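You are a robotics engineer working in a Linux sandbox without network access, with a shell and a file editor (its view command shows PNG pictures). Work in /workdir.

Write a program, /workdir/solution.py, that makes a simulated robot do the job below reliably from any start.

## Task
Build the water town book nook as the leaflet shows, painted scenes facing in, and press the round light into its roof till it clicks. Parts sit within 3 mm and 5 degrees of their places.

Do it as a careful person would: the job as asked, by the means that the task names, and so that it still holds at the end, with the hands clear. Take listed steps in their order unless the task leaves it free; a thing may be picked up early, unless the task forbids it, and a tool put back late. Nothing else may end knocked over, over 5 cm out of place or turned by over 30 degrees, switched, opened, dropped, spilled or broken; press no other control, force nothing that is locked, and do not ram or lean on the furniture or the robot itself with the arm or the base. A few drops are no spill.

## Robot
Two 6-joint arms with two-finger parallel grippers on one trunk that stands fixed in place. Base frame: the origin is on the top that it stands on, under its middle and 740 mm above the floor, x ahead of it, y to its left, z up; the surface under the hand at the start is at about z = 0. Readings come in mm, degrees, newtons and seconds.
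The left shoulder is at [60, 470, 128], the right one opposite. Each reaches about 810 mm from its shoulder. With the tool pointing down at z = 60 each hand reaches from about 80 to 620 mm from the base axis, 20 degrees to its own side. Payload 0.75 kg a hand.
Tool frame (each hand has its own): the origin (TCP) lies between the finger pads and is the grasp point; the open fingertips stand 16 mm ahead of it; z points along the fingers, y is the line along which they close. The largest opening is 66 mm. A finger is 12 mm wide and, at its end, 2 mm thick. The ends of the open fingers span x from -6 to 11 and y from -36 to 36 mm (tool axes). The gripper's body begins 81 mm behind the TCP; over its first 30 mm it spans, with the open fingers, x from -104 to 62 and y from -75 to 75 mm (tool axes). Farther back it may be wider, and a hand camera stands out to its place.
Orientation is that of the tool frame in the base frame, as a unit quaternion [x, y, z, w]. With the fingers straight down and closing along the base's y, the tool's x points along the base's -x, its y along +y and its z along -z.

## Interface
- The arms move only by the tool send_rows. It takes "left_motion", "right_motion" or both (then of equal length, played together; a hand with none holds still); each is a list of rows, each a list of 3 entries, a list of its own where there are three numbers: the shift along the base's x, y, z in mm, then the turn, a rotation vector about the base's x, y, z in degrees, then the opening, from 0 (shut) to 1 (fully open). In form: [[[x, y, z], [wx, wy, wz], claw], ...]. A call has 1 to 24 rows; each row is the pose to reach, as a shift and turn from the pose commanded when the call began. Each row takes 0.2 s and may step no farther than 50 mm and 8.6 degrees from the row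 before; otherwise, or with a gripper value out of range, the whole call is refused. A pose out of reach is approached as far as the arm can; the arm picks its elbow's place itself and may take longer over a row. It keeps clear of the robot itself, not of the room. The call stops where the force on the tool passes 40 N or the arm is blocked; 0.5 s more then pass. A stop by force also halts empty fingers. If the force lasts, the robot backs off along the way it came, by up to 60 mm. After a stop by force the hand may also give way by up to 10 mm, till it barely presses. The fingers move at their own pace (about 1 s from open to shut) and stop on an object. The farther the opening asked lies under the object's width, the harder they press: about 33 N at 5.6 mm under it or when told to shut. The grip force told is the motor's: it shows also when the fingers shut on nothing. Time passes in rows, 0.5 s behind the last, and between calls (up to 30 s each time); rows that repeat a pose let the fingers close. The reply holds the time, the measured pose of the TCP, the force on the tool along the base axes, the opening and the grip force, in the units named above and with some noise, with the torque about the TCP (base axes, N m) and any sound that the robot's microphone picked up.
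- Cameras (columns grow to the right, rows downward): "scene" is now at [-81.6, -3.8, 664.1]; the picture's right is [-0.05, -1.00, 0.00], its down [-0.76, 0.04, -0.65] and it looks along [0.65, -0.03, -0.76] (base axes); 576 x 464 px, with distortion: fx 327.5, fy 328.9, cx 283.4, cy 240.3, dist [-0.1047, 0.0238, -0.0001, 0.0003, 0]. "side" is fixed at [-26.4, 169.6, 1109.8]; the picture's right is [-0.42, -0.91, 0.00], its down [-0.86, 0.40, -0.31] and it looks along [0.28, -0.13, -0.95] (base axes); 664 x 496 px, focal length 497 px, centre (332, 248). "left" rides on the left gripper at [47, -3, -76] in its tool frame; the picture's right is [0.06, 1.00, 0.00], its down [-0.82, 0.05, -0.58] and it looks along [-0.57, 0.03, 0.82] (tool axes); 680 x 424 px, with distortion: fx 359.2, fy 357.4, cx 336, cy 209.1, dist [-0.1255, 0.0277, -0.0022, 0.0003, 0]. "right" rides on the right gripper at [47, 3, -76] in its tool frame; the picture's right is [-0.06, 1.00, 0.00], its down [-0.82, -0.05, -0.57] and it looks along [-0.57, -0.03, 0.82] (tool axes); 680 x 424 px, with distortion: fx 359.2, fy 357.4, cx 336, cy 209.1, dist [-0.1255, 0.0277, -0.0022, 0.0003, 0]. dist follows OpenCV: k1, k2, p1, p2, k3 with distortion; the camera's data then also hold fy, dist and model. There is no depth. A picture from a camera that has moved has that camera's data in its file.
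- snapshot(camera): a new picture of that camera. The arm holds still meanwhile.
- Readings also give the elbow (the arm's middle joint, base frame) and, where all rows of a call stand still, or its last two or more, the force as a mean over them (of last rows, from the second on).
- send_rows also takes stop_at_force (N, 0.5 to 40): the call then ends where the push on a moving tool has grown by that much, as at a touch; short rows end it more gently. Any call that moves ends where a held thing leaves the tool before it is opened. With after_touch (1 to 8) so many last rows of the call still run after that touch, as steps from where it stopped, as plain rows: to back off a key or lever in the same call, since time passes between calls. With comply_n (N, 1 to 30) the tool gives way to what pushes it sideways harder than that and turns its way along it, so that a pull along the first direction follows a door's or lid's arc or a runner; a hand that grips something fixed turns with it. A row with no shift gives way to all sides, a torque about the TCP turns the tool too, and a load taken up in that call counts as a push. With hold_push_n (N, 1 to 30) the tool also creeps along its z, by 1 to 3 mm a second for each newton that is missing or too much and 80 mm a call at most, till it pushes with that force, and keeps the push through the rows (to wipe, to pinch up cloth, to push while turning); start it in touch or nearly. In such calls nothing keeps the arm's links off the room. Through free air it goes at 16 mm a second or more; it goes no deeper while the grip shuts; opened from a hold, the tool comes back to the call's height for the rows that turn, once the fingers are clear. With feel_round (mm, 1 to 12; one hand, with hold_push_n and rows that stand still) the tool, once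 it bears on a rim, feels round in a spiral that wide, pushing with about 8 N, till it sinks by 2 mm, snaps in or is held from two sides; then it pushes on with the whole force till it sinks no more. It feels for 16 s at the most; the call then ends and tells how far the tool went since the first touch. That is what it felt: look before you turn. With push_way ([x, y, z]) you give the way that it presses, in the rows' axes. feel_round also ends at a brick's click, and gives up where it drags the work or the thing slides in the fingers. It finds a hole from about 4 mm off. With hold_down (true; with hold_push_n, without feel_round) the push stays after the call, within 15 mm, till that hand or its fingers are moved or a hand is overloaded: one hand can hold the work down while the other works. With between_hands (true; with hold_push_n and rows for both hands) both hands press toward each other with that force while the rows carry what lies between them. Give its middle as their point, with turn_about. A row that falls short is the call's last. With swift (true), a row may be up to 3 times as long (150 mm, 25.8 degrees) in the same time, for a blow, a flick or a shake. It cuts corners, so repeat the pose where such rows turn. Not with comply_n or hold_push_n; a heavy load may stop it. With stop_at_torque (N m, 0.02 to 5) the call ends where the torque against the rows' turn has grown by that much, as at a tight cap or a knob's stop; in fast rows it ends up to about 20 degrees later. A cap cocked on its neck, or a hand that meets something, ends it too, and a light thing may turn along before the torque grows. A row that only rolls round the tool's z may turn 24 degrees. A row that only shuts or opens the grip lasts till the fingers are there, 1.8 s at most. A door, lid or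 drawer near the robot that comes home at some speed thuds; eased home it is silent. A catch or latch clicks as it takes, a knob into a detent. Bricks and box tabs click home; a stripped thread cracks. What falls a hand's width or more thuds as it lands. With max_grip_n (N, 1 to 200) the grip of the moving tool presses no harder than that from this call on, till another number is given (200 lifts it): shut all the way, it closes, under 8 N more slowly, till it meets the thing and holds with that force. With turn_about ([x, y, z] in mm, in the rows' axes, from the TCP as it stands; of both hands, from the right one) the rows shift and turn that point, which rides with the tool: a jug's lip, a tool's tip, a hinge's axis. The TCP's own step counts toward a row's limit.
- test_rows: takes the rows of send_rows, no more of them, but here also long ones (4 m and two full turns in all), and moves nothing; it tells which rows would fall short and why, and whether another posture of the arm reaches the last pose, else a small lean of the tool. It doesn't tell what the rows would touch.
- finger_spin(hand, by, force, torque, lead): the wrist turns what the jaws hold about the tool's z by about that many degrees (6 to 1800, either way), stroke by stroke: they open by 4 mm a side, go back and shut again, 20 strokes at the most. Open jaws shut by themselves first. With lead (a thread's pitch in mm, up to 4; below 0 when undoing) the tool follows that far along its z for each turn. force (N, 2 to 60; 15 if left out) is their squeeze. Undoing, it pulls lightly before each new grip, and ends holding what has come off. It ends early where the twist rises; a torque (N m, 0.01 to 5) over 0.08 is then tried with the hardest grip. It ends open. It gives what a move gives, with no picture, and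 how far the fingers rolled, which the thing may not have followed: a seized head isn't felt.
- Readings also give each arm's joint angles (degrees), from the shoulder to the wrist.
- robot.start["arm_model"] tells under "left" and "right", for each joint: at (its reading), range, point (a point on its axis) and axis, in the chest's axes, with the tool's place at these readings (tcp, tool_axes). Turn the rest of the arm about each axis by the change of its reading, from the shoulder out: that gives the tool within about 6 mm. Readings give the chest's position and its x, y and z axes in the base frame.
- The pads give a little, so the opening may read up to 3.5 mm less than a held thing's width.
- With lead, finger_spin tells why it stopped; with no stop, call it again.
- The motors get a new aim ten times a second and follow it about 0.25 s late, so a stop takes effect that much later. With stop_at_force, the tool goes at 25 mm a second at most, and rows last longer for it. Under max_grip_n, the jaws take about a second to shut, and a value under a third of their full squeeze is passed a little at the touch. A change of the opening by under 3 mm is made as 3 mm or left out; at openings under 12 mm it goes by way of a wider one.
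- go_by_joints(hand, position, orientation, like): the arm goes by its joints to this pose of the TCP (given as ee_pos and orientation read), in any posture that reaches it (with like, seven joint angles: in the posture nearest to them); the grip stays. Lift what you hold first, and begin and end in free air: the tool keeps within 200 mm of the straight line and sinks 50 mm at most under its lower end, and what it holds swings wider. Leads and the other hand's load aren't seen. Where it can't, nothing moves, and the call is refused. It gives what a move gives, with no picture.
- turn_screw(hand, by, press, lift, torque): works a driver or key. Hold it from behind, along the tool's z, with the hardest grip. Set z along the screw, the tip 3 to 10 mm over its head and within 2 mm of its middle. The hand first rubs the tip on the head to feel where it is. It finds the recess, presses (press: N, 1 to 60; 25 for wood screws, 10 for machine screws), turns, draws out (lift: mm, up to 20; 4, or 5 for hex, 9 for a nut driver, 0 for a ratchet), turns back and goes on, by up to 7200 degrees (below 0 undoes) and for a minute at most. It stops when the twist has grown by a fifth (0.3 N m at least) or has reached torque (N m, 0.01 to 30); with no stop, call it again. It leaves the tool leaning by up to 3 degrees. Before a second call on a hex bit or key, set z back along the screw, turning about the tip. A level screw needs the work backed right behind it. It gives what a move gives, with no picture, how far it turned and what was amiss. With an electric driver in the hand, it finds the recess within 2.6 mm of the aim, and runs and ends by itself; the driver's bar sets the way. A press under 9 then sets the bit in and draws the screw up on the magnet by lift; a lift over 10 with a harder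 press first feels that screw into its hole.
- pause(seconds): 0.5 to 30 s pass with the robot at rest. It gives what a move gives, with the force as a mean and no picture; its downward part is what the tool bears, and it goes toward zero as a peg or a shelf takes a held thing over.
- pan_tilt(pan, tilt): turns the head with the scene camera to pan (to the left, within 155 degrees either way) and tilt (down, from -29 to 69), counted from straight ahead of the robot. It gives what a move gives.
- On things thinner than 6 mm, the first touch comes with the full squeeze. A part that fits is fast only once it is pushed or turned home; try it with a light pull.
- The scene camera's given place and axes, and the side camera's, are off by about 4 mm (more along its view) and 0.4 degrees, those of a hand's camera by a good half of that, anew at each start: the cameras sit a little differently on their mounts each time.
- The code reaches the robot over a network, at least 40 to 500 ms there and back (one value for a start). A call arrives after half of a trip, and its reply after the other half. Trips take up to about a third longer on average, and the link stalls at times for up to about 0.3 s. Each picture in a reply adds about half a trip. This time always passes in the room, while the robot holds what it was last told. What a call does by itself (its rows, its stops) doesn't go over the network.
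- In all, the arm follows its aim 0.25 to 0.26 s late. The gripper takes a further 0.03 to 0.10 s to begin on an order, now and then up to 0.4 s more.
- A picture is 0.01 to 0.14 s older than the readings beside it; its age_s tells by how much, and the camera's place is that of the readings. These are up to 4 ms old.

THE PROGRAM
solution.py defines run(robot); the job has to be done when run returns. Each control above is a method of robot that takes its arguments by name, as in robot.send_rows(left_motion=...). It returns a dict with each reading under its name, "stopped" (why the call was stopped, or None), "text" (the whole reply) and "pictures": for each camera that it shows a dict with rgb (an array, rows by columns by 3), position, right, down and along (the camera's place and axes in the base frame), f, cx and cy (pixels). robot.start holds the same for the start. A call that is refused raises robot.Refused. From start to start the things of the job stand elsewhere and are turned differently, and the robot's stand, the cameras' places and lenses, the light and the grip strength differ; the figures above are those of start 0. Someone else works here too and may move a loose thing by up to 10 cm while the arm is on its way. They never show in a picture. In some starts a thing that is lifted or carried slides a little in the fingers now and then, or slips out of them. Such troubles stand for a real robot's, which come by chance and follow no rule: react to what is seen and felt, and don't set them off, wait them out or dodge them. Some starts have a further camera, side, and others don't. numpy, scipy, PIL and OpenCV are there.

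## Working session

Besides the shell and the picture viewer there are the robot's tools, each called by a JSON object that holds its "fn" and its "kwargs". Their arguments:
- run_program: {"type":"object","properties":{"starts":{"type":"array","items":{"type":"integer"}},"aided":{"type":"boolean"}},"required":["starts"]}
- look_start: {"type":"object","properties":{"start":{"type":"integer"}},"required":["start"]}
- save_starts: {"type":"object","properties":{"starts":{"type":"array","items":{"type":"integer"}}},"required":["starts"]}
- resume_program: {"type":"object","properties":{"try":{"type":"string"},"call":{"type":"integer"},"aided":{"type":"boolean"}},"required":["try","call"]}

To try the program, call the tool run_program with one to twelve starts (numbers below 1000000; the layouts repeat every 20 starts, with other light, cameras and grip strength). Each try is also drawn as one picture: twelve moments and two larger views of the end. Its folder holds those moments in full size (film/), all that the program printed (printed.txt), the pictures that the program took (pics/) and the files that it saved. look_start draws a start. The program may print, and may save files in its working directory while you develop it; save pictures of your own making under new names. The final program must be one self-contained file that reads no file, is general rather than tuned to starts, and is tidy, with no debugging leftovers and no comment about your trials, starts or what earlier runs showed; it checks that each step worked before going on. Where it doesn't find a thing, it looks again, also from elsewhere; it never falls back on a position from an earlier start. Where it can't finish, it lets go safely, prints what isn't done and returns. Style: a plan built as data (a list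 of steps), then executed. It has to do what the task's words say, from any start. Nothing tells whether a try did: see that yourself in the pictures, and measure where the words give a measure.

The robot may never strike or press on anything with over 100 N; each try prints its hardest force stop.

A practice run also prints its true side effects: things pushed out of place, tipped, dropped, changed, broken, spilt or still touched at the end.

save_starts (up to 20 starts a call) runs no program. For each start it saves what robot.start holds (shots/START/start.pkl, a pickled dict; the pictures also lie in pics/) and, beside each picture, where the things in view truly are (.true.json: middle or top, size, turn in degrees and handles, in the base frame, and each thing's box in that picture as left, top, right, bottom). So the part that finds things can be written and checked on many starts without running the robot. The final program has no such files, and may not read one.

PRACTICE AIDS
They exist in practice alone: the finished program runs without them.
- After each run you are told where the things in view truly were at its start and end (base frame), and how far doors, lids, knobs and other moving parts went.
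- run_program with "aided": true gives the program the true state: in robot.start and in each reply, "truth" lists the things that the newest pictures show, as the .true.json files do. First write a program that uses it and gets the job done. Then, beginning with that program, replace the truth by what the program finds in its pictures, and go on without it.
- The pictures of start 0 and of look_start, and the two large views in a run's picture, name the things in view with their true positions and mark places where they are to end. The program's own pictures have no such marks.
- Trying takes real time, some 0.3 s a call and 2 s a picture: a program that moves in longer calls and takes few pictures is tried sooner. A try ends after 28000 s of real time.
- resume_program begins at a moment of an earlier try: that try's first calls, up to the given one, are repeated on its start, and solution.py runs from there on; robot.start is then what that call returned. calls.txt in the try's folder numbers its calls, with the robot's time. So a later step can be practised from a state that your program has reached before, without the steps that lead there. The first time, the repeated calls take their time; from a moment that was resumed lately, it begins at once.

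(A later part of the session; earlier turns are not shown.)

```bash
cd /workdir && ls -la . src dev runs | head -100 && wc -l src/* dev/*
```

```text
.:
total 52
drwxr-xr-x  9 agent agent  4096 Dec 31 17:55 .
drwxr-xr-x 22 root  root   4096 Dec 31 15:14 ..
drwxr-xr-x  2 agent agent  4096 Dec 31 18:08 dev
drwxr-xr-x  2 agent agent  4096 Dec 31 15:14 pics
drwxr-xr-x  9 agent agent  4096 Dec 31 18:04 runs
drwxr-xr-x 22 agent agent  4096 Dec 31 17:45 shots
-rw-r--r--  1 agent agent 10682 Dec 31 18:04 solution.py
drwxr-xr-x  2 agent agent  4096 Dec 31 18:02 src
drwxr-xr-x  3 agent agent  4096 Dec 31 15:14 start0
drwxr-xr-x  2 agent agent  4096 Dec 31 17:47 v

dev:
total 80
drwxr-xr-x 2 agent agent  4096 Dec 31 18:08 .
drwxr-xr-x 9 agent agent  4096 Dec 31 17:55 ..
-rw-r--r-- 1 agent agent   585 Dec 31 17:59 crop.py
-rw-r--r-- 1 agent agent 21687 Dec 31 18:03 k1.pkl
-rw-r--r-- 1 agent agent  1533 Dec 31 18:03 k1.py
-rw-r--r-- 1 agent agent   819 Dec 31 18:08 k2.py
-rw-r--r-- 1 agent agent   378 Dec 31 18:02 m1.py
-rw-r--r-- 1 agent agent  4994 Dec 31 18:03 mfit.py
-rw-r--r-- 1 agent agent   678 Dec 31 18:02 pal0.py
-rw-r--r-- 1 agent agent   815 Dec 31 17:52 sheet.py
-rw-r--r-- 1 agent agent   621 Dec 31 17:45 truth.py
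-rw-r--r-- 1 agent agent  5388 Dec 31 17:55 x2.py
-rw-r--r-- 1 agent agent  2878 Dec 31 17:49 xlib.py

runs:
total 36
drwxr-xr-x 9 agent agent 4096 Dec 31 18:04 .
drwxr-xr-x 9 agent agent 4096 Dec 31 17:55 ..
drwxr-xr-x 4 agent agent 4096 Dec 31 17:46 002_start0
drwxr-xr-x 4 agent agent 4096 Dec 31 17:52 003_start0
drwxr-xr-x 4 agent agent 4096 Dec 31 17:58 004_start0
drwxr-xr-x 4 agent agent 4096 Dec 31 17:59 004_start1
drwxr-xr-x 4 agent agent 4096 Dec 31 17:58 004_start3
drwxr-xr-x 4 agent agent 4096 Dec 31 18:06 005_start0
drwxr-xr-x 4 agent agent 4096 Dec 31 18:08 005_start1

src:
total 36
drwxr-xr-x 2 agent agent  4096 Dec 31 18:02 .
drwxr-xr-x 9 agent agent  4096 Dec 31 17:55 ..
-rw-r--r-- 1 agent agent  2069 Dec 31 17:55 a_geom.py
-rw-r--r-- 1 agent agent  2315 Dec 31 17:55 b_kin.py
-rw-r--r-- 1 agent agent  5343 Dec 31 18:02 c_shape.py
-rw-r--r-- 1 agent agent 12280 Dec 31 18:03 e_vision.py
   83 src/a_geom.py
   51 src/b_kin.py
  108 src/c_shape.py
  230 src/e_vision.py
   11 dev/crop.py
   36 dev/k1.pkl
   23 dev/k1.py
   14 dev/k2.py
    6 dev/m1.py
   75 dev/mfit.py
    5 dev/pal0.py
   16 dev/sheet.py
   17 dev/truth.py
  100 dev/x2.py
   54 dev/xlib.py
  829 total
```

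```bash
cd /workdir && cat src/a_geom.py src/b_kin.py src/c_shape.py
```

```text
"""Builds the water town book nook. Lengths are in mm, poses are 4 x 4 matrices."""
import itertools
from dataclasses import dataclass, field

import cv2
import numpy as np
from scipy.spatial import ConvexHull
from scipy.spatial.transform import Rotation

DEG = np.pi / 180
HANDS = ("left", "right")
OTHER = {"left": "right", "right": "left"}
RNG = np.random.default_rng(1)


class Trouble(Exception):
    """A step did not work."""


# ------------------------------------------------------------------ poses

def frame(rotation=np.eye(3), position=(0, 0, 0)):
    pose = np.eye(4)
    pose[:3, :3] = rotation
    pose[:3, 3] = position
    return pose


def shift(x=0, y=0, z=0):
    return frame(position=(x, y, z))


def spin(axis, angle):
    """Rotation matrices about a coordinate axis, for one angle or an array of them (radians)."""
    i = "xyz".index(axis)
    j, k = (i + 1) % 3, (i + 2) % 3
    matrix = np.zeros(np.shape(angle) + (3, 3))
    matrix[..., i, i] = 1
    matrix[..., j, j] = matrix[..., k, k] = np.cos(angle)
    matrix[..., k, j] = np.sin(angle)
    matrix[..., j, k] = -np.sin(angle)
    return matrix


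def turn(axis, degrees):
    return frame(spin(axis, degrees * DEG))


def inv(pose):
    return frame(pose[:3, :3].T, -pose[:3, :3].T @ pose[:3, 3])


def apply(pose, points):
    return np.asarray(points) @ pose[:3, :3].T + pose[:3, 3]


def unit(vectors):
    return vectors / np.maximum(np.linalg.norm(vectors, axis=-1, keepdims=True), 1e-9)


def nudge(six):
    """The pose of a shift and a rotation vector."""
    return frame(cv2.Rodrigues(np.asarray(six[3:], float))[0], six[:3])


def as_six(pose):
    return np.r_[pose[:3, 3], Rotation.from_matrix(pose[:3, :3]).as_rotvec()]


def gap(a, b):
    """How far two poses lie apart, in mm and in degrees."""
    six = as_six(inv(a) @ b)
    return np.linalg.norm(six[:3]), np.linalg.norm(six[3:]) / DEG


def blend(a, b, share):
    return a @ nudge(share * as_six(inv(a) @ b))


def heading(pose):
    return np.arctan2(pose[1, 0] - pose[0, 1], pose[0, 0] + pose[1, 1]) / DEG


# ------------------------------------------------------------------ the arms' kinematics

UPPER_ARM = np.array([60.0, 0, 300])
FOREARM, HAND_LENGTH = 300.0, 199.7
JOINT_LOW = np.array([-170, -95, 10, -168, 14, -168]) * DEG
JOINT_HIGH = np.array([170, 66, 165, 168, 121, 168]) * DEG
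DOWN = turn("y", 180)


def chain(shoulder, joints):
    """Frames of upper arm, forearm, wrist link and tool, for an array of joint angles."""
    q = np.moveaxis(np.asarray(joints), -1, 0)
    upper = spin("z", q[0]) @ spin("y", q[1])
    fore = upper @ spin("y", q[2])
    link = fore @ spin("z", q[3]) @ spin("y", q[4])
    elbow = shoulder + upper @ UPPER_ARM
    wrist = elbow + FOREARM * fore[..., 2]
    tip = wrist + HAND_LENGTH * link[..., 2]
    poses = np.zeros((4,) + q[0].shape + (4, 4))
    poses[..., 3, 3] = 1
    for pose, rotation, position in zip(poses, (upper, fore, link, link @ spin("z", q[5])),
                                        (shoulder, elbow, wrist, tip)):
        pose[..., :3, :3] = rotation
        pose[..., :3, 3] = position
    return poses


def solve_joints(shoulder, tools):
    """Joint angles for an array of tool poses; not a number where the wrist is out of reach."""
    wrist = tools[..., :3, 3] - HAND_LENGTH * tools[..., :3, 2] - shoulder
    x, y, z = np.moveaxis(wrist, -1, 0)
    reach, upper = np.linalg.norm(wrist, axis=-1), np.linalg.norm(UPPER_ARM)
    slope = np.arctan2(np.hypot(x, y), z)
    with np.errstate(invalid="ignore"):
        rise = np.arccos((upper**2 + reach**2 - FOREARM**2) / (2 * upper * reach))
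        fall = np.arccos((FOREARM**2 + reach**2 - upper**2) / (2 * FOREARM * reach))
    waist = np.arctan2(y, x)
    lift = slope - rise - np.arctan2(UPPER_ARM[0], UPPER_ARM[2])
    rest = np.swapaxes(spin("z", waist) @ spin("y", slope + fall), -1, -2) @ tools[..., :3, :3]
    return np.stack([waist, lift, slope + fall - lift,
                     np.arctan2(rest[..., 1, 2], rest[..., 0, 2]),
                     np.arccos(np.clip(rest[..., 2, 2], -1, 1)),
                     np.arctan2(rest[..., 2, 1], -rest[..., 2, 0])], axis=-1)


def joint_room(joints):
    """Degrees left to the nearest end of a joint's working range."""
    room = np.minimum(joints - JOINT_LOW, JOINT_HIGH - joints).min(axis=-1) / DEG
    return np.nan_to_num(room, nan=-99)


# ------------------------------------------------------------------ shapes

def block(x, y, z):
    """Corners of a box. Each extent is a (from, to) pair, or a width about zero."""
    spans = [s if np.ndim(s) else (-s / 2, s / 2) for s in (x, y, z)]
    return np.array(list(itertools.product(*spans)), float)


def circle(radius, z, sides=32, at=(0, 0)):
    angles = np.arange(sides) * 2 * np.pi / sides
    return np.c_[at[0] + radius * np.cos(angles), at[1] + radius * np.sin(angles), np.full(sides, z)]


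def turned(profile, sides=32, at=(0, 0)):
    """Corners of a round body, from (radius, height) pairs."""
    return np.vstack([circle(radius, z, sides, at) for radius, z in profile])


def tapered(profile, at=(0, 0)):
    """Corners of a square body, from (width, height) pairs."""
    return np.vstack([block(width, width, (z, z)) for width, z in profile]) + (*at, 0)


def slab(outline, thickness):
    """Corners of a sheet that lies across the x axis, from (y, z) pairs."""
    return np.array([(x, y, z) for x in (-thickness / 2, thickness / 2) for y, z in outline], float)


def mirrored(outline):
    return list(outline) + [(-y, z) for y, z in reversed(outline)]


def rectangle(x, y, z):
    """Outline of a flat box, corner after corner."""
    corners = np.unique(block(x, y, z), axis=0)
    return corners[[0, 1, 3, 2]]


def hull_of(corners):
    """Face planes (normal, offset) and edges (two ends, two faces) of a convex body."""
    hull = ConvexHull(corners)
    _, first, face = np.unique(np.round(hull.equations * (300, 300, 300, 10)), axis=0,
                               return_index=True, return_inverse=True)
    edges = [(*np.delete(simplex, k), face[i], face[j])
             for i, simplex in enumerate(hull.simplices) for k, j in enumerate(hull.neighbors[i])
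             if face[i] < face[j]]
    return hull.equations[first], np.array(edges)


class Shape:
    """Convex solids with painted marks, and points along all the edges that a camera may see.

    A solid is (corners, colour); a mark is (outline, facing, colour inside, colour around).
    """

    def __init__(self, solids, marks=(), spacing=2.0):
        self.solids = [corners for corners, _ in solids]
        self.corners = np.vstack(self.solids)
        self.middle = (self.corners.min(0) + self.corners.max(0)) / 2
        self.radius = np.linalg.norm(self.corners - self.middle, axis=1).max()
        hulls = [hull_of(corners) for corners in self.solids]
        self.planes = np.vstack([planes for planes, _ in hulls])
        self.starts = np.cumsum([0] + [len(planes) for planes, _ in hulls[:-1]])
        colours = np.array([COLOUR_INDEX[colour] for _, colour in solids])
        lines = [(corners[a], corners[b], planes[f, :3], planes[g, :3], corners.mean(0), colour, -1)
                 for corners, colour, (planes, edges) in zip(self.solids, colours, hulls)
                 for a, b, f, g in edges]
        for outline, facing, inside, around in marks:
            lines += [(a, b, facing, facing, outline.mean(0), COLOUR_INDEX[inside], COLOUR_INDEX[around])
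                      for a, b in zip(outline, np.roll(outline, 1, axis=0))]
        a, b, one, two, within, colour, around = (np.array(column) for column in zip(*lines))
        length = np.linalg.norm(b - a, axis=1)
        count = np.ceil(length / spacing).astype(int)
        line = np.repeat(np.arange(len(a)), count)
        share = np.concatenate([(np.arange(n) + 0.5) / n for n in count])
        points = a[line] + share[:, None] * (b - a)[line]
        alike = colours == colour[line, None]
        seam = np.zeros(len(line), bool)
        for n, m in ((one[line], two[line]), (two[line], one[line])):
            seam |= (((self.depths(points + 0.2 * n - 0.3 * m) < 0) & alike).any(1)
                     & (self.depths(points + 0.2 * n + 0.3 * m) > 0).all(1))
        keep = ~(seam & (around[line] < 0)) & (self.depths(points) > -0.3).all(1)
        line, self.points = line[keep], points[keep]
        self.along, self.length = unit(b - a)[line], (length / count)[line]
        self.one, self.two, self.within = one[line], two[line], within[line]
        self.colour, self.around = colour[line], around[line]
        self.sharp = (self.one * self.two).sum(1) < 0.6

    def depths(self, points):
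        """How far each point lies outside each solid (below zero: inside)."""
        heights = points @ self.planes[:, :3].T + self.planes[:, 3]
        return np.maximum.reduceat(heights, self.starts, axis=1)

    def hides(self, eye, points, swell=0.0):
        """Which points lie behind this shape, seen from the eye."""
        rays = points - eye
        towards = self.middle - eye
        nearest = np.clip(rays @ towards / (rays**2).sum(1), 0, 1)
        hidden = np.linalg.norm(nearest[:, None] * rays - towards, axis=1) < self.radius + swell + 1
        slope = (rays[hidden] @ self.planes[:, :3].T).astype(np.float32)
        slope[np.abs(slope) < 1e-6] = 1e-6
        cross = (swell - self.planes[:, 3] - self.planes[:, :3] @ eye).astype(np.float32) / slope
        enter = np.maximum.reduceat(np.where(slope < 0, cross, 0), self.starts, axis=1)
        leave = np.minimum.reduceat(np.where(slope > 0, cross, 1), self.starts, axis=1)
        hidden[hidden] = (np.maximum(enter, 0) < np.minimum(leave, 1)).any(1)
        return hidden
```

```bash
cd /workdir && cat src/e_vision.py dev/mfit.py dev/pal0.py dev/m1.py
```

```text
# ------------------------------------------------------------------ pictures

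def look_up(image, pixels):
    """Values of an image at an array of (column, row) places."""
    places = np.ascontiguousarray(pixels, np.float32).reshape(len(pixels), -1, 2)
    values = cv2.remap(image, places, None, cv2.INTER_LINEAR, borderMode=cv2.BORDER_CONSTANT)
    return values.reshape(pixels.shape[:-1] + image.shape[2:])


def likeness(seen, paint):
    """From 0 to 1: may these colours be that paint, lit or shaded?"""
    light = (seen * paint).sum(-1) / (paint * paint).sum(-1) + 1e-3
    tint = np.linalg.norm(seen - light[..., None] * paint, axis=-1)
    tint /= np.linalg.norm(seen, axis=-1) + 0.15
    glare = np.maximum(0, np.maximum(np.log(light / 1.15), np.log(0.5 / light)))
    return 1 / (1 + (tint / 0.07) ** 2 + (glare / 0.2) ** 2) ** 2


class Picture:
    """A picture with its lens distortion taken out, and the camera's pose as read."""

    def __init__(self, data, gain=(1, 1, 1)):
        height, width = data["rgb"].shape[:2]
        self.focal = float(data["f"])
        self.centre = np.array([data["cx"] + 36, data["cy"] + 20])
        self.size = np.array([width + 72, height + 40])
        lens = np.array([[self.focal, 0, data["cx"]], [0, data.get("fy", self.focal), data["cy"]], [0, 0, 1]])
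        plain = np.array([[self.focal, 0, self.centre[0]], [0, self.focal, self.centre[1]], [0, 0, 1]])
        maps = cv2.initUndistortRectifyMap(lens, np.array(data.get("dist", np.zeros(5)), float), None,
                                           plain, tuple(self.size.tolist()), cv2.CV_32FC1)
        self.rgb = cv2.remap(np.ascontiguousarray(data["rgb"], np.uint8), *maps, cv2.INTER_CUBIC,
                             borderMode=cv2.BORDER_REPLICATE)
        self.valid = ((maps[0] > 3) & (maps[0] < width - 4) & (maps[1] > 3) & (maps[1] < height - 4))
        self.valid[[0, -1]] = self.valid[:, [0, -1]] = False
        axes = np.array([data["right"], data["down"], data["along"]], float).T
        self.read = frame(Rotation.from_matrix(axes).as_matrix(), data["position"])
        self.balance(gain)

    def balance(self, gain):
        self.colours = cv2.GaussianBlur(self.rgb * (np.array(gain, np.float32) / 255), (0, 0), 0.8)

    def pixels(self, points):
        """Where points, given in the camera's frame, appear."""
        return self.focal * points[..., :2] / np.maximum(points[..., 2:], 1) + self.centre

    def shows(self, pixels):
        column, row = np.moveaxis(np.clip(np.rint(pixels), 0, self.size - 1).astype(int), -1, 0)
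        return self.valid[row, column]


class Edges:
    """The edge points of a shape that a camera sees, with their normals in the picture."""

    def __init__(self, picture, shape, pose, screens=(), most=500):
        """pose leads from the shape to the camera; screens are (shape, pose, swell) in the way."""
        eye = inv(pose)[:3, 3]
        rays = eye - shape.points
        one, two = (rays * shape.one).sum(1) > 0, (rays * shape.two).sum(1) > 0
        marked = shape.around >= 0
        steep = (unit(rays) * shape.one).sum(1) > 0.2
        index = np.flatnonzero(np.where(marked, steep, (one != two) | (one & shape.sharp)))
        points = apply(pose, shape.points[index])
        index = index[(points[:, 2] > 20) & picture.shows(picture.pixels(points))]
        thinning = max(1, round(len(index) / most / 1.5))
        index = index[::thinning]
        index = index[~shape.hides(eye, shape.points[index], -0.2)]
        for screen, screen_pose, swell in screens:
            back = inv(screen_pose)
            index = index[~screen.hides(back[:3, 3], apply(back @ pose, shape.points[index]), swell)]
        self.points = apply(pose, shape.points[index])
        self.pixels = picture.pixels(self.points)
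        run = picture.pixels(self.points + 0.1 * shape.along[index] @ pose[:3, :3].T) - self.pixels
        normals = unit(run[:, ::-1] * (1, -1))
        inward = picture.pixels(apply(pose, shape.within[index])) - self.pixels
        self.normals = normals * np.where((inward * normals).sum(1) > 0, -1, 1)[:, None]
        crease = (one & two & ~marked)[index]
        self.weight = (np.minimum(10 * np.linalg.norm(run, axis=1) * shape.length[index] * thinning, 12)
                       * np.where(crease, 0.35, 1))
        self.inside = shape.colour[index]
        self.outside = np.where(crease, self.inside, shape.around[index])
        self.crease = crease
        x, y, z = self.points.T
        self.lever = picture.focal / z[:, None] * np.c_[
            self.normals, -(self.normals[:, 0] * x + self.normals[:, 1] * y) / z]

    def __len__(self):
        return len(self.points)

    def evidence(self, picture, reach):
        """Along each normal: the offsets of the steps in colour, and how well each suits this edge."""
        steps = np.arange(-reach - 3, reach + 4)
        places = self.pixels[:, None] + steps[:, None] * self.normals[:, None]
        side = 1.2 * self.normals[:, None, ::-1] * (1, -1)
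        before, after = look_up(picture.colours, places - side), look_up(picture.colours, places + side)
        seen = (before + after + look_up(picture.colours, places)) / 3
        slope = np.linalg.norm(seen[:, 2:] - seen[:, :-2], axis=-1)
        low, here, high = slope[:, 1:-3], slope[:, 2:-2], slope[:, 3:-1]
        askew = np.linalg.norm(after - before, axis=-1)[:, 3:-3]
        inner, outer = (seen[:, :-6] + seen[:, 1:-5]) / 2, (seen[:, 6:] + seen[:, 5:-1]) / 2
        floor = 0.02 + 0.025 * np.linalg.norm(inner + outer, axis=-1)
        strength = here**2 / (here**2 + floor**2 + 3 * askew**2) * ((here >= low) & (here > high))
        strength *= 0.03 + 0.97 * likeness(inner, PAINTS[self.inside, None])
        known = (self.outside >= 0)[:, None]
        strength *= np.where(known, 0.03 + 0.97 * likeness(outer, PAINTS[self.outside, None]), 1)
        strength *= picture.shows(places[:, 3:-3])
        offsets = steps[3:-3] + np.clip(0.5 * (high - low) / np.maximum(2 * here - low - high, 1e-6), -0.5, 0.5)
        best = np.argsort(-strength, axis=1)[:, :5]
        return np.take_along_axis(offsets, best, 1), np.take_along_axis(strength, best, 1)


# ------------------------------------------------------------------ fitting shapes to pictures

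class Unknown:
    """A pose to be found, with a first guess and how far that may be off (own axes; mm, degrees)."""

    def __init__(self, pose, mm=None, degrees=None, spread=None):
        self.pose, self.guess = pose.copy(), pose.copy()
        if spread is None:
            spread = np.diag(np.r_[np.broadcast_to(mm, 3), np.broadcast_to(degrees, 3) * DEG] ** 2)
        self.doubt = self.spread = spread


def links_of(links):
    """The pose at the end of a row of poses, and the pose of each unknown among them."""
    pose, places = np.eye(4), []
    for link in links:
        pose = pose @ (link.pose if isinstance(link, Unknown) else link)
        if isinstance(link, Unknown):
            places.append((link, pose))
    return pose, places


@dataclass
class Sight:
    """One shape in one picture. Camera, shape and screens each lie at the end of a row of poses."""
    picture: Picture
    camera: list
    shape: Shape
    links: list
    screens: list = field(default_factory=list)
    match: float = 0.0
    length: float = 0.0

    def edges(self, most=500):
        back = inv(links_of(self.camera)[0])
        screens = [(shape, back @ links_of(links)[0], swell) for shape, links, swell in self.screens]
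        return Edges(self.picture, self.shape, back @ links_of(self.links)[0], screens, most)

    def slopes(self, edges, unknowns):
        """How each edge point moves along its normal as the unknowns change."""
        camera, camera_places = links_of(self.camera)
        points, lever = apply(camera, edges.points), edges.lever @ camera[:3, :3].T
        slopes = np.zeros((len(edges), len(unknowns), 6))
        for sign, places in ((-1, camera_places), (1, links_of(self.links)[1])):
            for unknown, pose in places:
                if unknown in unknowns:
                    slopes[:, unknowns.index(unknown)] += sign * np.c_[
                        lever @ pose[:3, :3], np.cross(points - pose[:3, 3], lever) @ pose[:3, :3]]
        return slopes.reshape(len(edges), 6 * len(unknowns))


def fit(sights, unknowns, reaches=(10, 4, 3)):
    """Moves the unknowns till the shapes' edges lie on those of the pictures."""
    size = 6 * len(unknowns)
    firmness = np.zeros((size, size))
    for k, unknown in enumerate(unknowns):
        firmness[6 * k:6 * k + 6, 6 * k:6 * k + 6] = np.linalg.inv(unknown.doubt)
    for reach in reaches:
        found = [(sight, sight.edges()) for sight in sights]
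        for sight in sights:
            sight.match = sight.length = 0.0
        found = [(sight, edges) for sight, edges in found if len(edges)]
        if not found:
            return
        slopes = np.vstack([sight.slopes(edges, unknowns) for sight, edges in found])
        weight = np.concatenate([edges.weight for _, edges in found]) / 8
        offsets, strength = map(np.vstack, zip(*(edges.evidence(sight.picture, reach) for sight, edges in found)))
        drift = np.concatenate([as_six(inv(unknown.guess) @ unknown.pose) for unknown in unknowns])

        def settle(change, widths):
            for width in widths:
                miss = offsets - (slopes @ change)[:, None]
                chance = strength * np.exp(-0.5 * (miss / width) ** 2)
                total = chance.sum(1)
                trust = weight * total / (total + 0.12) / (0.25 + 0.5 * width**2)
                pull = (chance * miss).sum(1) / (total + 1e-9)
                normal = slopes.T @ (trust[:, None] * slopes) + firmness
                change = change + np.linalg.solve(normal, slopes.T @ (trust * pull) - firmness @ (drift + change))
            close = (strength * np.exp(-0.5 * (offsets - (slopes @ change)[:, None]) ** 2)).max(1)
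            worth = 3 * weight @ close - 0.5 * (drift + change) @ firmness @ (drift + change)
            return worth, change, normal, close

        trials = [settle(np.zeros(size), np.geomspace(reach / 2.5, 0.9, 8))]
        if reach > 5:
            scatter = np.linalg.inv(firmness + slopes.T @ slopes / len(slopes) * 8 / reach**2)
            starts = RNG.multivariate_normal(np.zeros(size), scatter, 300, method="eigh")
            some = slice(None, None, max(1, len(slopes) // 250))
            miss = offsets[some] - (starts @ slopes[some].T)[..., None]
            promise = (strength[some] / (1 + (miss / 2) ** 2)).max(-1) @ weight[some]
            trials += [settle(starts[k], np.geomspace(2.2, 0.9, 7)) for k in np.argsort(-promise)[:6]]
        _, change, normal, close = max(trials, key=lambda trial: trial[0])
        spread = np.linalg.inv(normal)
        for k, unknown in enumerate(unknowns):
            unknown.pose = unknown.pose @ nudge(change[6 * k:6 * k + 6])
            unknown.spread = spread[6 * k:6 * k + 6, 6 * k:6 * k + 6]
        for (sight, edges), part in zip(found, np.split(close, np.cumsum([len(e) for _, e in found])[:-1])):
            counted = edges.weight * ~edges.crease
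            sight.length = counted.sum()
            sight.match = counted @ np.minimum(part / 0.5, 1) / max(sight.length, 1e-9)


def slide(sight, span, stride=2):
    """Searches the picture around a sight for its outline: (agreement, shift in pixels)."""
    edges = sight.edges(90)
    if len(edges) < 8:
        return 0.0, np.zeros(2)
    steps = np.arange(-span, span + 1, stride)
    shifts = np.stack(np.meshgrid(steps, steps), -1).reshape(-1, 2)
    keep = ~edges.crease
    places = edges.pixels[keep, None] + shifts
    across = (1 + 0.8 * stride) * edges.normals[keep, None]
    inner, outer = look_up(sight.picture.colours, places - across), look_up(sight.picture.colours, places + across)
    step = ((inner - outer) ** 2).sum(-1)
    agree = (0.25 + 0.75 * step / (step + 0.01)) * likeness(inner, PAINTS[edges.inside[keep], None])
    known = edges.outside[keep] >= 0
    agree[known] *= likeness(outer[known], PAINTS[edges.outside[keep][known], None])
    score = edges.weight[keep] @ agree / edges.weight[keep].sum()
    return score.max(), shifts[score.argmax()].astype(float)


import sys,pickle; sys.path.insert(0,'/workdir/dev')
for f in ['src/a_geom.py','src/b_kin.py','dev/pal0.py','src/c_shape.py','src/e_vision.py']: exec(open('/workdir/'+f).read())
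from sheet import snaps,sheet
from scipy.spatial import cKDTree
np.set_printoptions(suppress=True,linewidth=200,precision=2)
_lk=likeness
def likeness(seen,paint):
    light = (seen * paint).sum(-1) / (paint * paint).sum(-1) + 1e-3
    tint = np.linalg.norm(seen - light[..., None] * paint, axis=-1)/(np.linalg.norm(seen, axis=-1) + 0.15)
    glare = np.maximum(0, np.maximum(np.log(light / 1.2), np.log(0.33 / light)))
    r=1 / (1 + (tint / 0.11) ** 2 + (glare / 0.2) ** 2) ** 2
    return np.where((np.abs(paint-128/255)<1e-4).all(-1),1,r)
A=snaps('004_start0');B=snaps('004_start3');C=snaps('004_start1')
GA,GB=(1.33,1.22,1.22),(1,1,1)
def pic(e,g): return Picture(e[3]['pictures'][e[1]],g)
def tpose(e,name,h,S=None):
    for x in (S or [e]):
        for t in x[3]['truth']:
            if t['name']==name: return shift(*t['centre'])@turn('z',t['yaw']+90)@shift(z=-h/2)
def aim(sight,u,span=50):
    sc,d=slide(sight,span); p=sight.picture
    u.pose=u.pose@turn('y',-np.arctan(d[0]/p.focal)/DEG)@turn('x',np.arctan(d[1]/p.focal)/DEG); u.guess=u.pose.copy(); return sc
def draw(sights,z=2,box=None,gamma=.7):
    p=sights[0].picture; im=(255*np.clip(p.rgb/255.,0,1)**gamma).astype(np.uint8)[:,:,::-1]
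    E=[s.edges(3000) for s in sights]; px=np.vstack([e.pixels for e in E])
    if box is None: box=400
    lo,hi=E[0].pixels.min(0)-10,E[0].pixels.max(0)+10; z=box/(hi-lo).max(); c=(lo+hi)/2
    M=np.array([[-z,0,box/2+z*c[0]],[0,-z,box/2+z*c[1]]])
    out=cv2.warpAffine(np.ascontiguousarray(im),M,(box,box),flags=cv2.INTER_CUBIC)
    for e in E:
        o,s=e.evidence(p,3); good=(s*np.exp(-.5*o**2)).max(1)
        for u,g in zip(e.pixels@M[:,:2].T+M[:,2],good): cv2.circle(out,(int(round(u[0])),int(round(u[1]))),1 if box>450 else 0,(0,255,0) if g>.25 else (255,0,255),-1)
    return out
def refine(build,P,free,views,iters=6,prior=1.5,reach=4):
    """views: list of (sight, [unknowns]); sight.shape is replaced"""
    P=dict(P); P0=dict(P)
    for it in range(iters):
        sh=build(P); alt=[]
        for k in free:
            Q=dict(P); Q[k]+=.25; s2=build(Q); t=cKDTree(np.c_[s2.points,3*np.abs(s2.along),2*(s2.one+s2.two)]); d,j=t.query(np.c_[sh.points,3*np.abs(sh.along),2*(sh.one+sh.two)])
            v=s2.points[j]-sh.points; v-=s2.along[j]*(v*s2.along[j]).sum(1)[:,None]; v[np.linalg.norm(v,axis=1)>.8]=0; alt.append(v/.25)
        alt=np.array(alt); tree=cKDTree(sh.points)
        H=np.eye(len(free))/prior**2; g=-np.array([P[k]-P0[k] for k in free])/prior**2
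        for s,us in views:
            s.shape=sh; fit([s],us,(reach,3)); e=s.edges(1500); J=s.slopes(e,us)
            T=inv(links_of(s.camera)[0])@links_of(s.links)[0]; idx=tree.query(apply(inv(T),e.points))[1]
            K=np.einsum('knj,nj->nk',alt[:,idx],e.lever@T[:3,:3])
            o,st=e.evidence(s.picture,reach+1); wd=2.5 if it<iters//2 else 1.2
            ch=st*np.exp(-.5*(o/wd)**2); tot=ch.sum(1); w=e.weight/8*tot/(tot+.12)/.5; r=(ch*o).sum(1)/(tot+1e-9)
            F=np.linalg.inv(J.T@(w[:,None]*J)+np.diag(np.concatenate([1/np.diag(u.doubt) for u in us]))); KJ=K.T@(w[:,None]*J)
            H+=K.T@(w[:,None]*K)-KJ@F@KJ.T; g+=K.T@(w*r)
        d=np.linalg.solve(H,g)
        for k,x in zip(free,d): P[k]+=np.clip(1.3*x,-1,1)
    sh=build(P)
    for s,us in views: s.shape=sh; fit([s],us,(4,3))
    sd=np.sqrt(np.diag(np.linalg.inv(H)))
    print(' '.join(f'{k}={P[k]:.2f}({e:.2f})' for k,e in zip(free,sd))); print('match',[round(s.match,2) for s,_ in views])
    return P
def views_of(shape,items,span=50,mm=6,deg=3):
    V=[]
    for e,g,T in items:
        p=pic(e,g); c=Unknown(p.read,1,1); s=Sight(p,[c],shape,[T]); sc=aim(s,c,span)
        u=Unknown(T@shift(*shape.middle),mm,deg); s=Sight(p,[c.pose],shape,[u,shift(*-shape.middle)]); fit([s],[u],(12,8,4,3)); V.append((s,[u]))
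    return V
def plinth(P):
    up=(0,0,1); M=[]
    for x in (P['far'],-P['near']): M.append((rectangle((x-P['sw']/2,x+P['sw']/2),2*P['el'],0),up,'dark','any'))
    for y in (P['side'],-P['side']): M.append((rectangle(2*P['sl'],(y-P['sw']/2,y+P['sw']/2),0),up,'dark','paving'))
    for n,c in(('g','green'),('r','red'),('o','orange'),('y','yellow'),('b1','paving'),('b2','paving')):
        at=(P[n+'x'],P[n+'y']); M.append((rectangle(P['hw'],P['hw'],0)+(*at,0),up,'dark',c))
        if c!='paving': M.append((circle(P['dr'],0,24,at),up,c,'any'))
    return Shape([(block(180,124,(-22,0)),'any')],M,3)
PP=dict(far=78,near=78,sw=8.2,el=38.3,side=50,sl=60.6,gx=47,gy=26,rx=52,ry=-27,ox=-40,oy=4,yx=-46,yy=-31,b1x=4,b1y=30,b2x=4,b2y=-30,hw=11.25,dr=11.1)
SH={'left':np.array([60,470,128.]),'right':np.array([60,-470,128.])}
MOUNT={'right':frame(Rotation.from_rotvec(np.array([-26.85,-28.52,90.22])*DEG).as_matrix(),(46.6,3,-76)),'left':frame(Rotation.from_rotvec(np.array([-28.11,-26.45,83.65])*DEG).as_matrix(),(46.6,-3,-76))}
PALETTE={'paving':(179,180,174),'canal':(80,150,185),'dark':(45,32,26),'green':(95,155,70),'red':(175,60,52),'orange':(160,112,72),'yellow':(225,200,90),
'hull':(135,95,70),'slate':(76,78,81),'ply':(104,82,68),'pine':(170,136,100),'gold':(200,160,60),'leaf':(75,120,55),'bark':(85,66,52),'white':(185,187,183),'grey':(95,99,104),
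'night':(40,52,85),'stone':(150,156,152),'lacquer':(145,45,38),'beam':(75,55,45),'roof':(90,96,108),'ring':(70,72,76),'board':(151,144,122),'table':(185,159,129),'finger':(60,60,60),'black':(25,26,28),'any':(128,128,128),'window':(195,160,70)}
COLOUR_INDEX={n:i for i,n in enumerate(PALETTE)}
PAINTS=np.array(list(PALETTE.values()),np.float32)/255
exec(open('/workdir/dev/mfit.py').read())
P=dict(far=77.5,near=78,sw=7.5,el=38,side=50,sl=60.5,gx=47,gy=26,rx=51,ry=-27,ox=-41,oy=4,yx=-47,yy=-31,b1x=3,b1y=30,b2x=3,b2y=-30,hw=11,dr=11)
T=shift(320,-35,31)
V=views_of(plinth(P),[(e,GA,T) for e in A[:9]]+[(e,GB,T) for e in B[:4]])
P=refine(plinth,P,list(P),V)
sheet([draw([V[i][0]],box=520) for i in (0,4,5,7,8,10)],3,'v/a.png')
```

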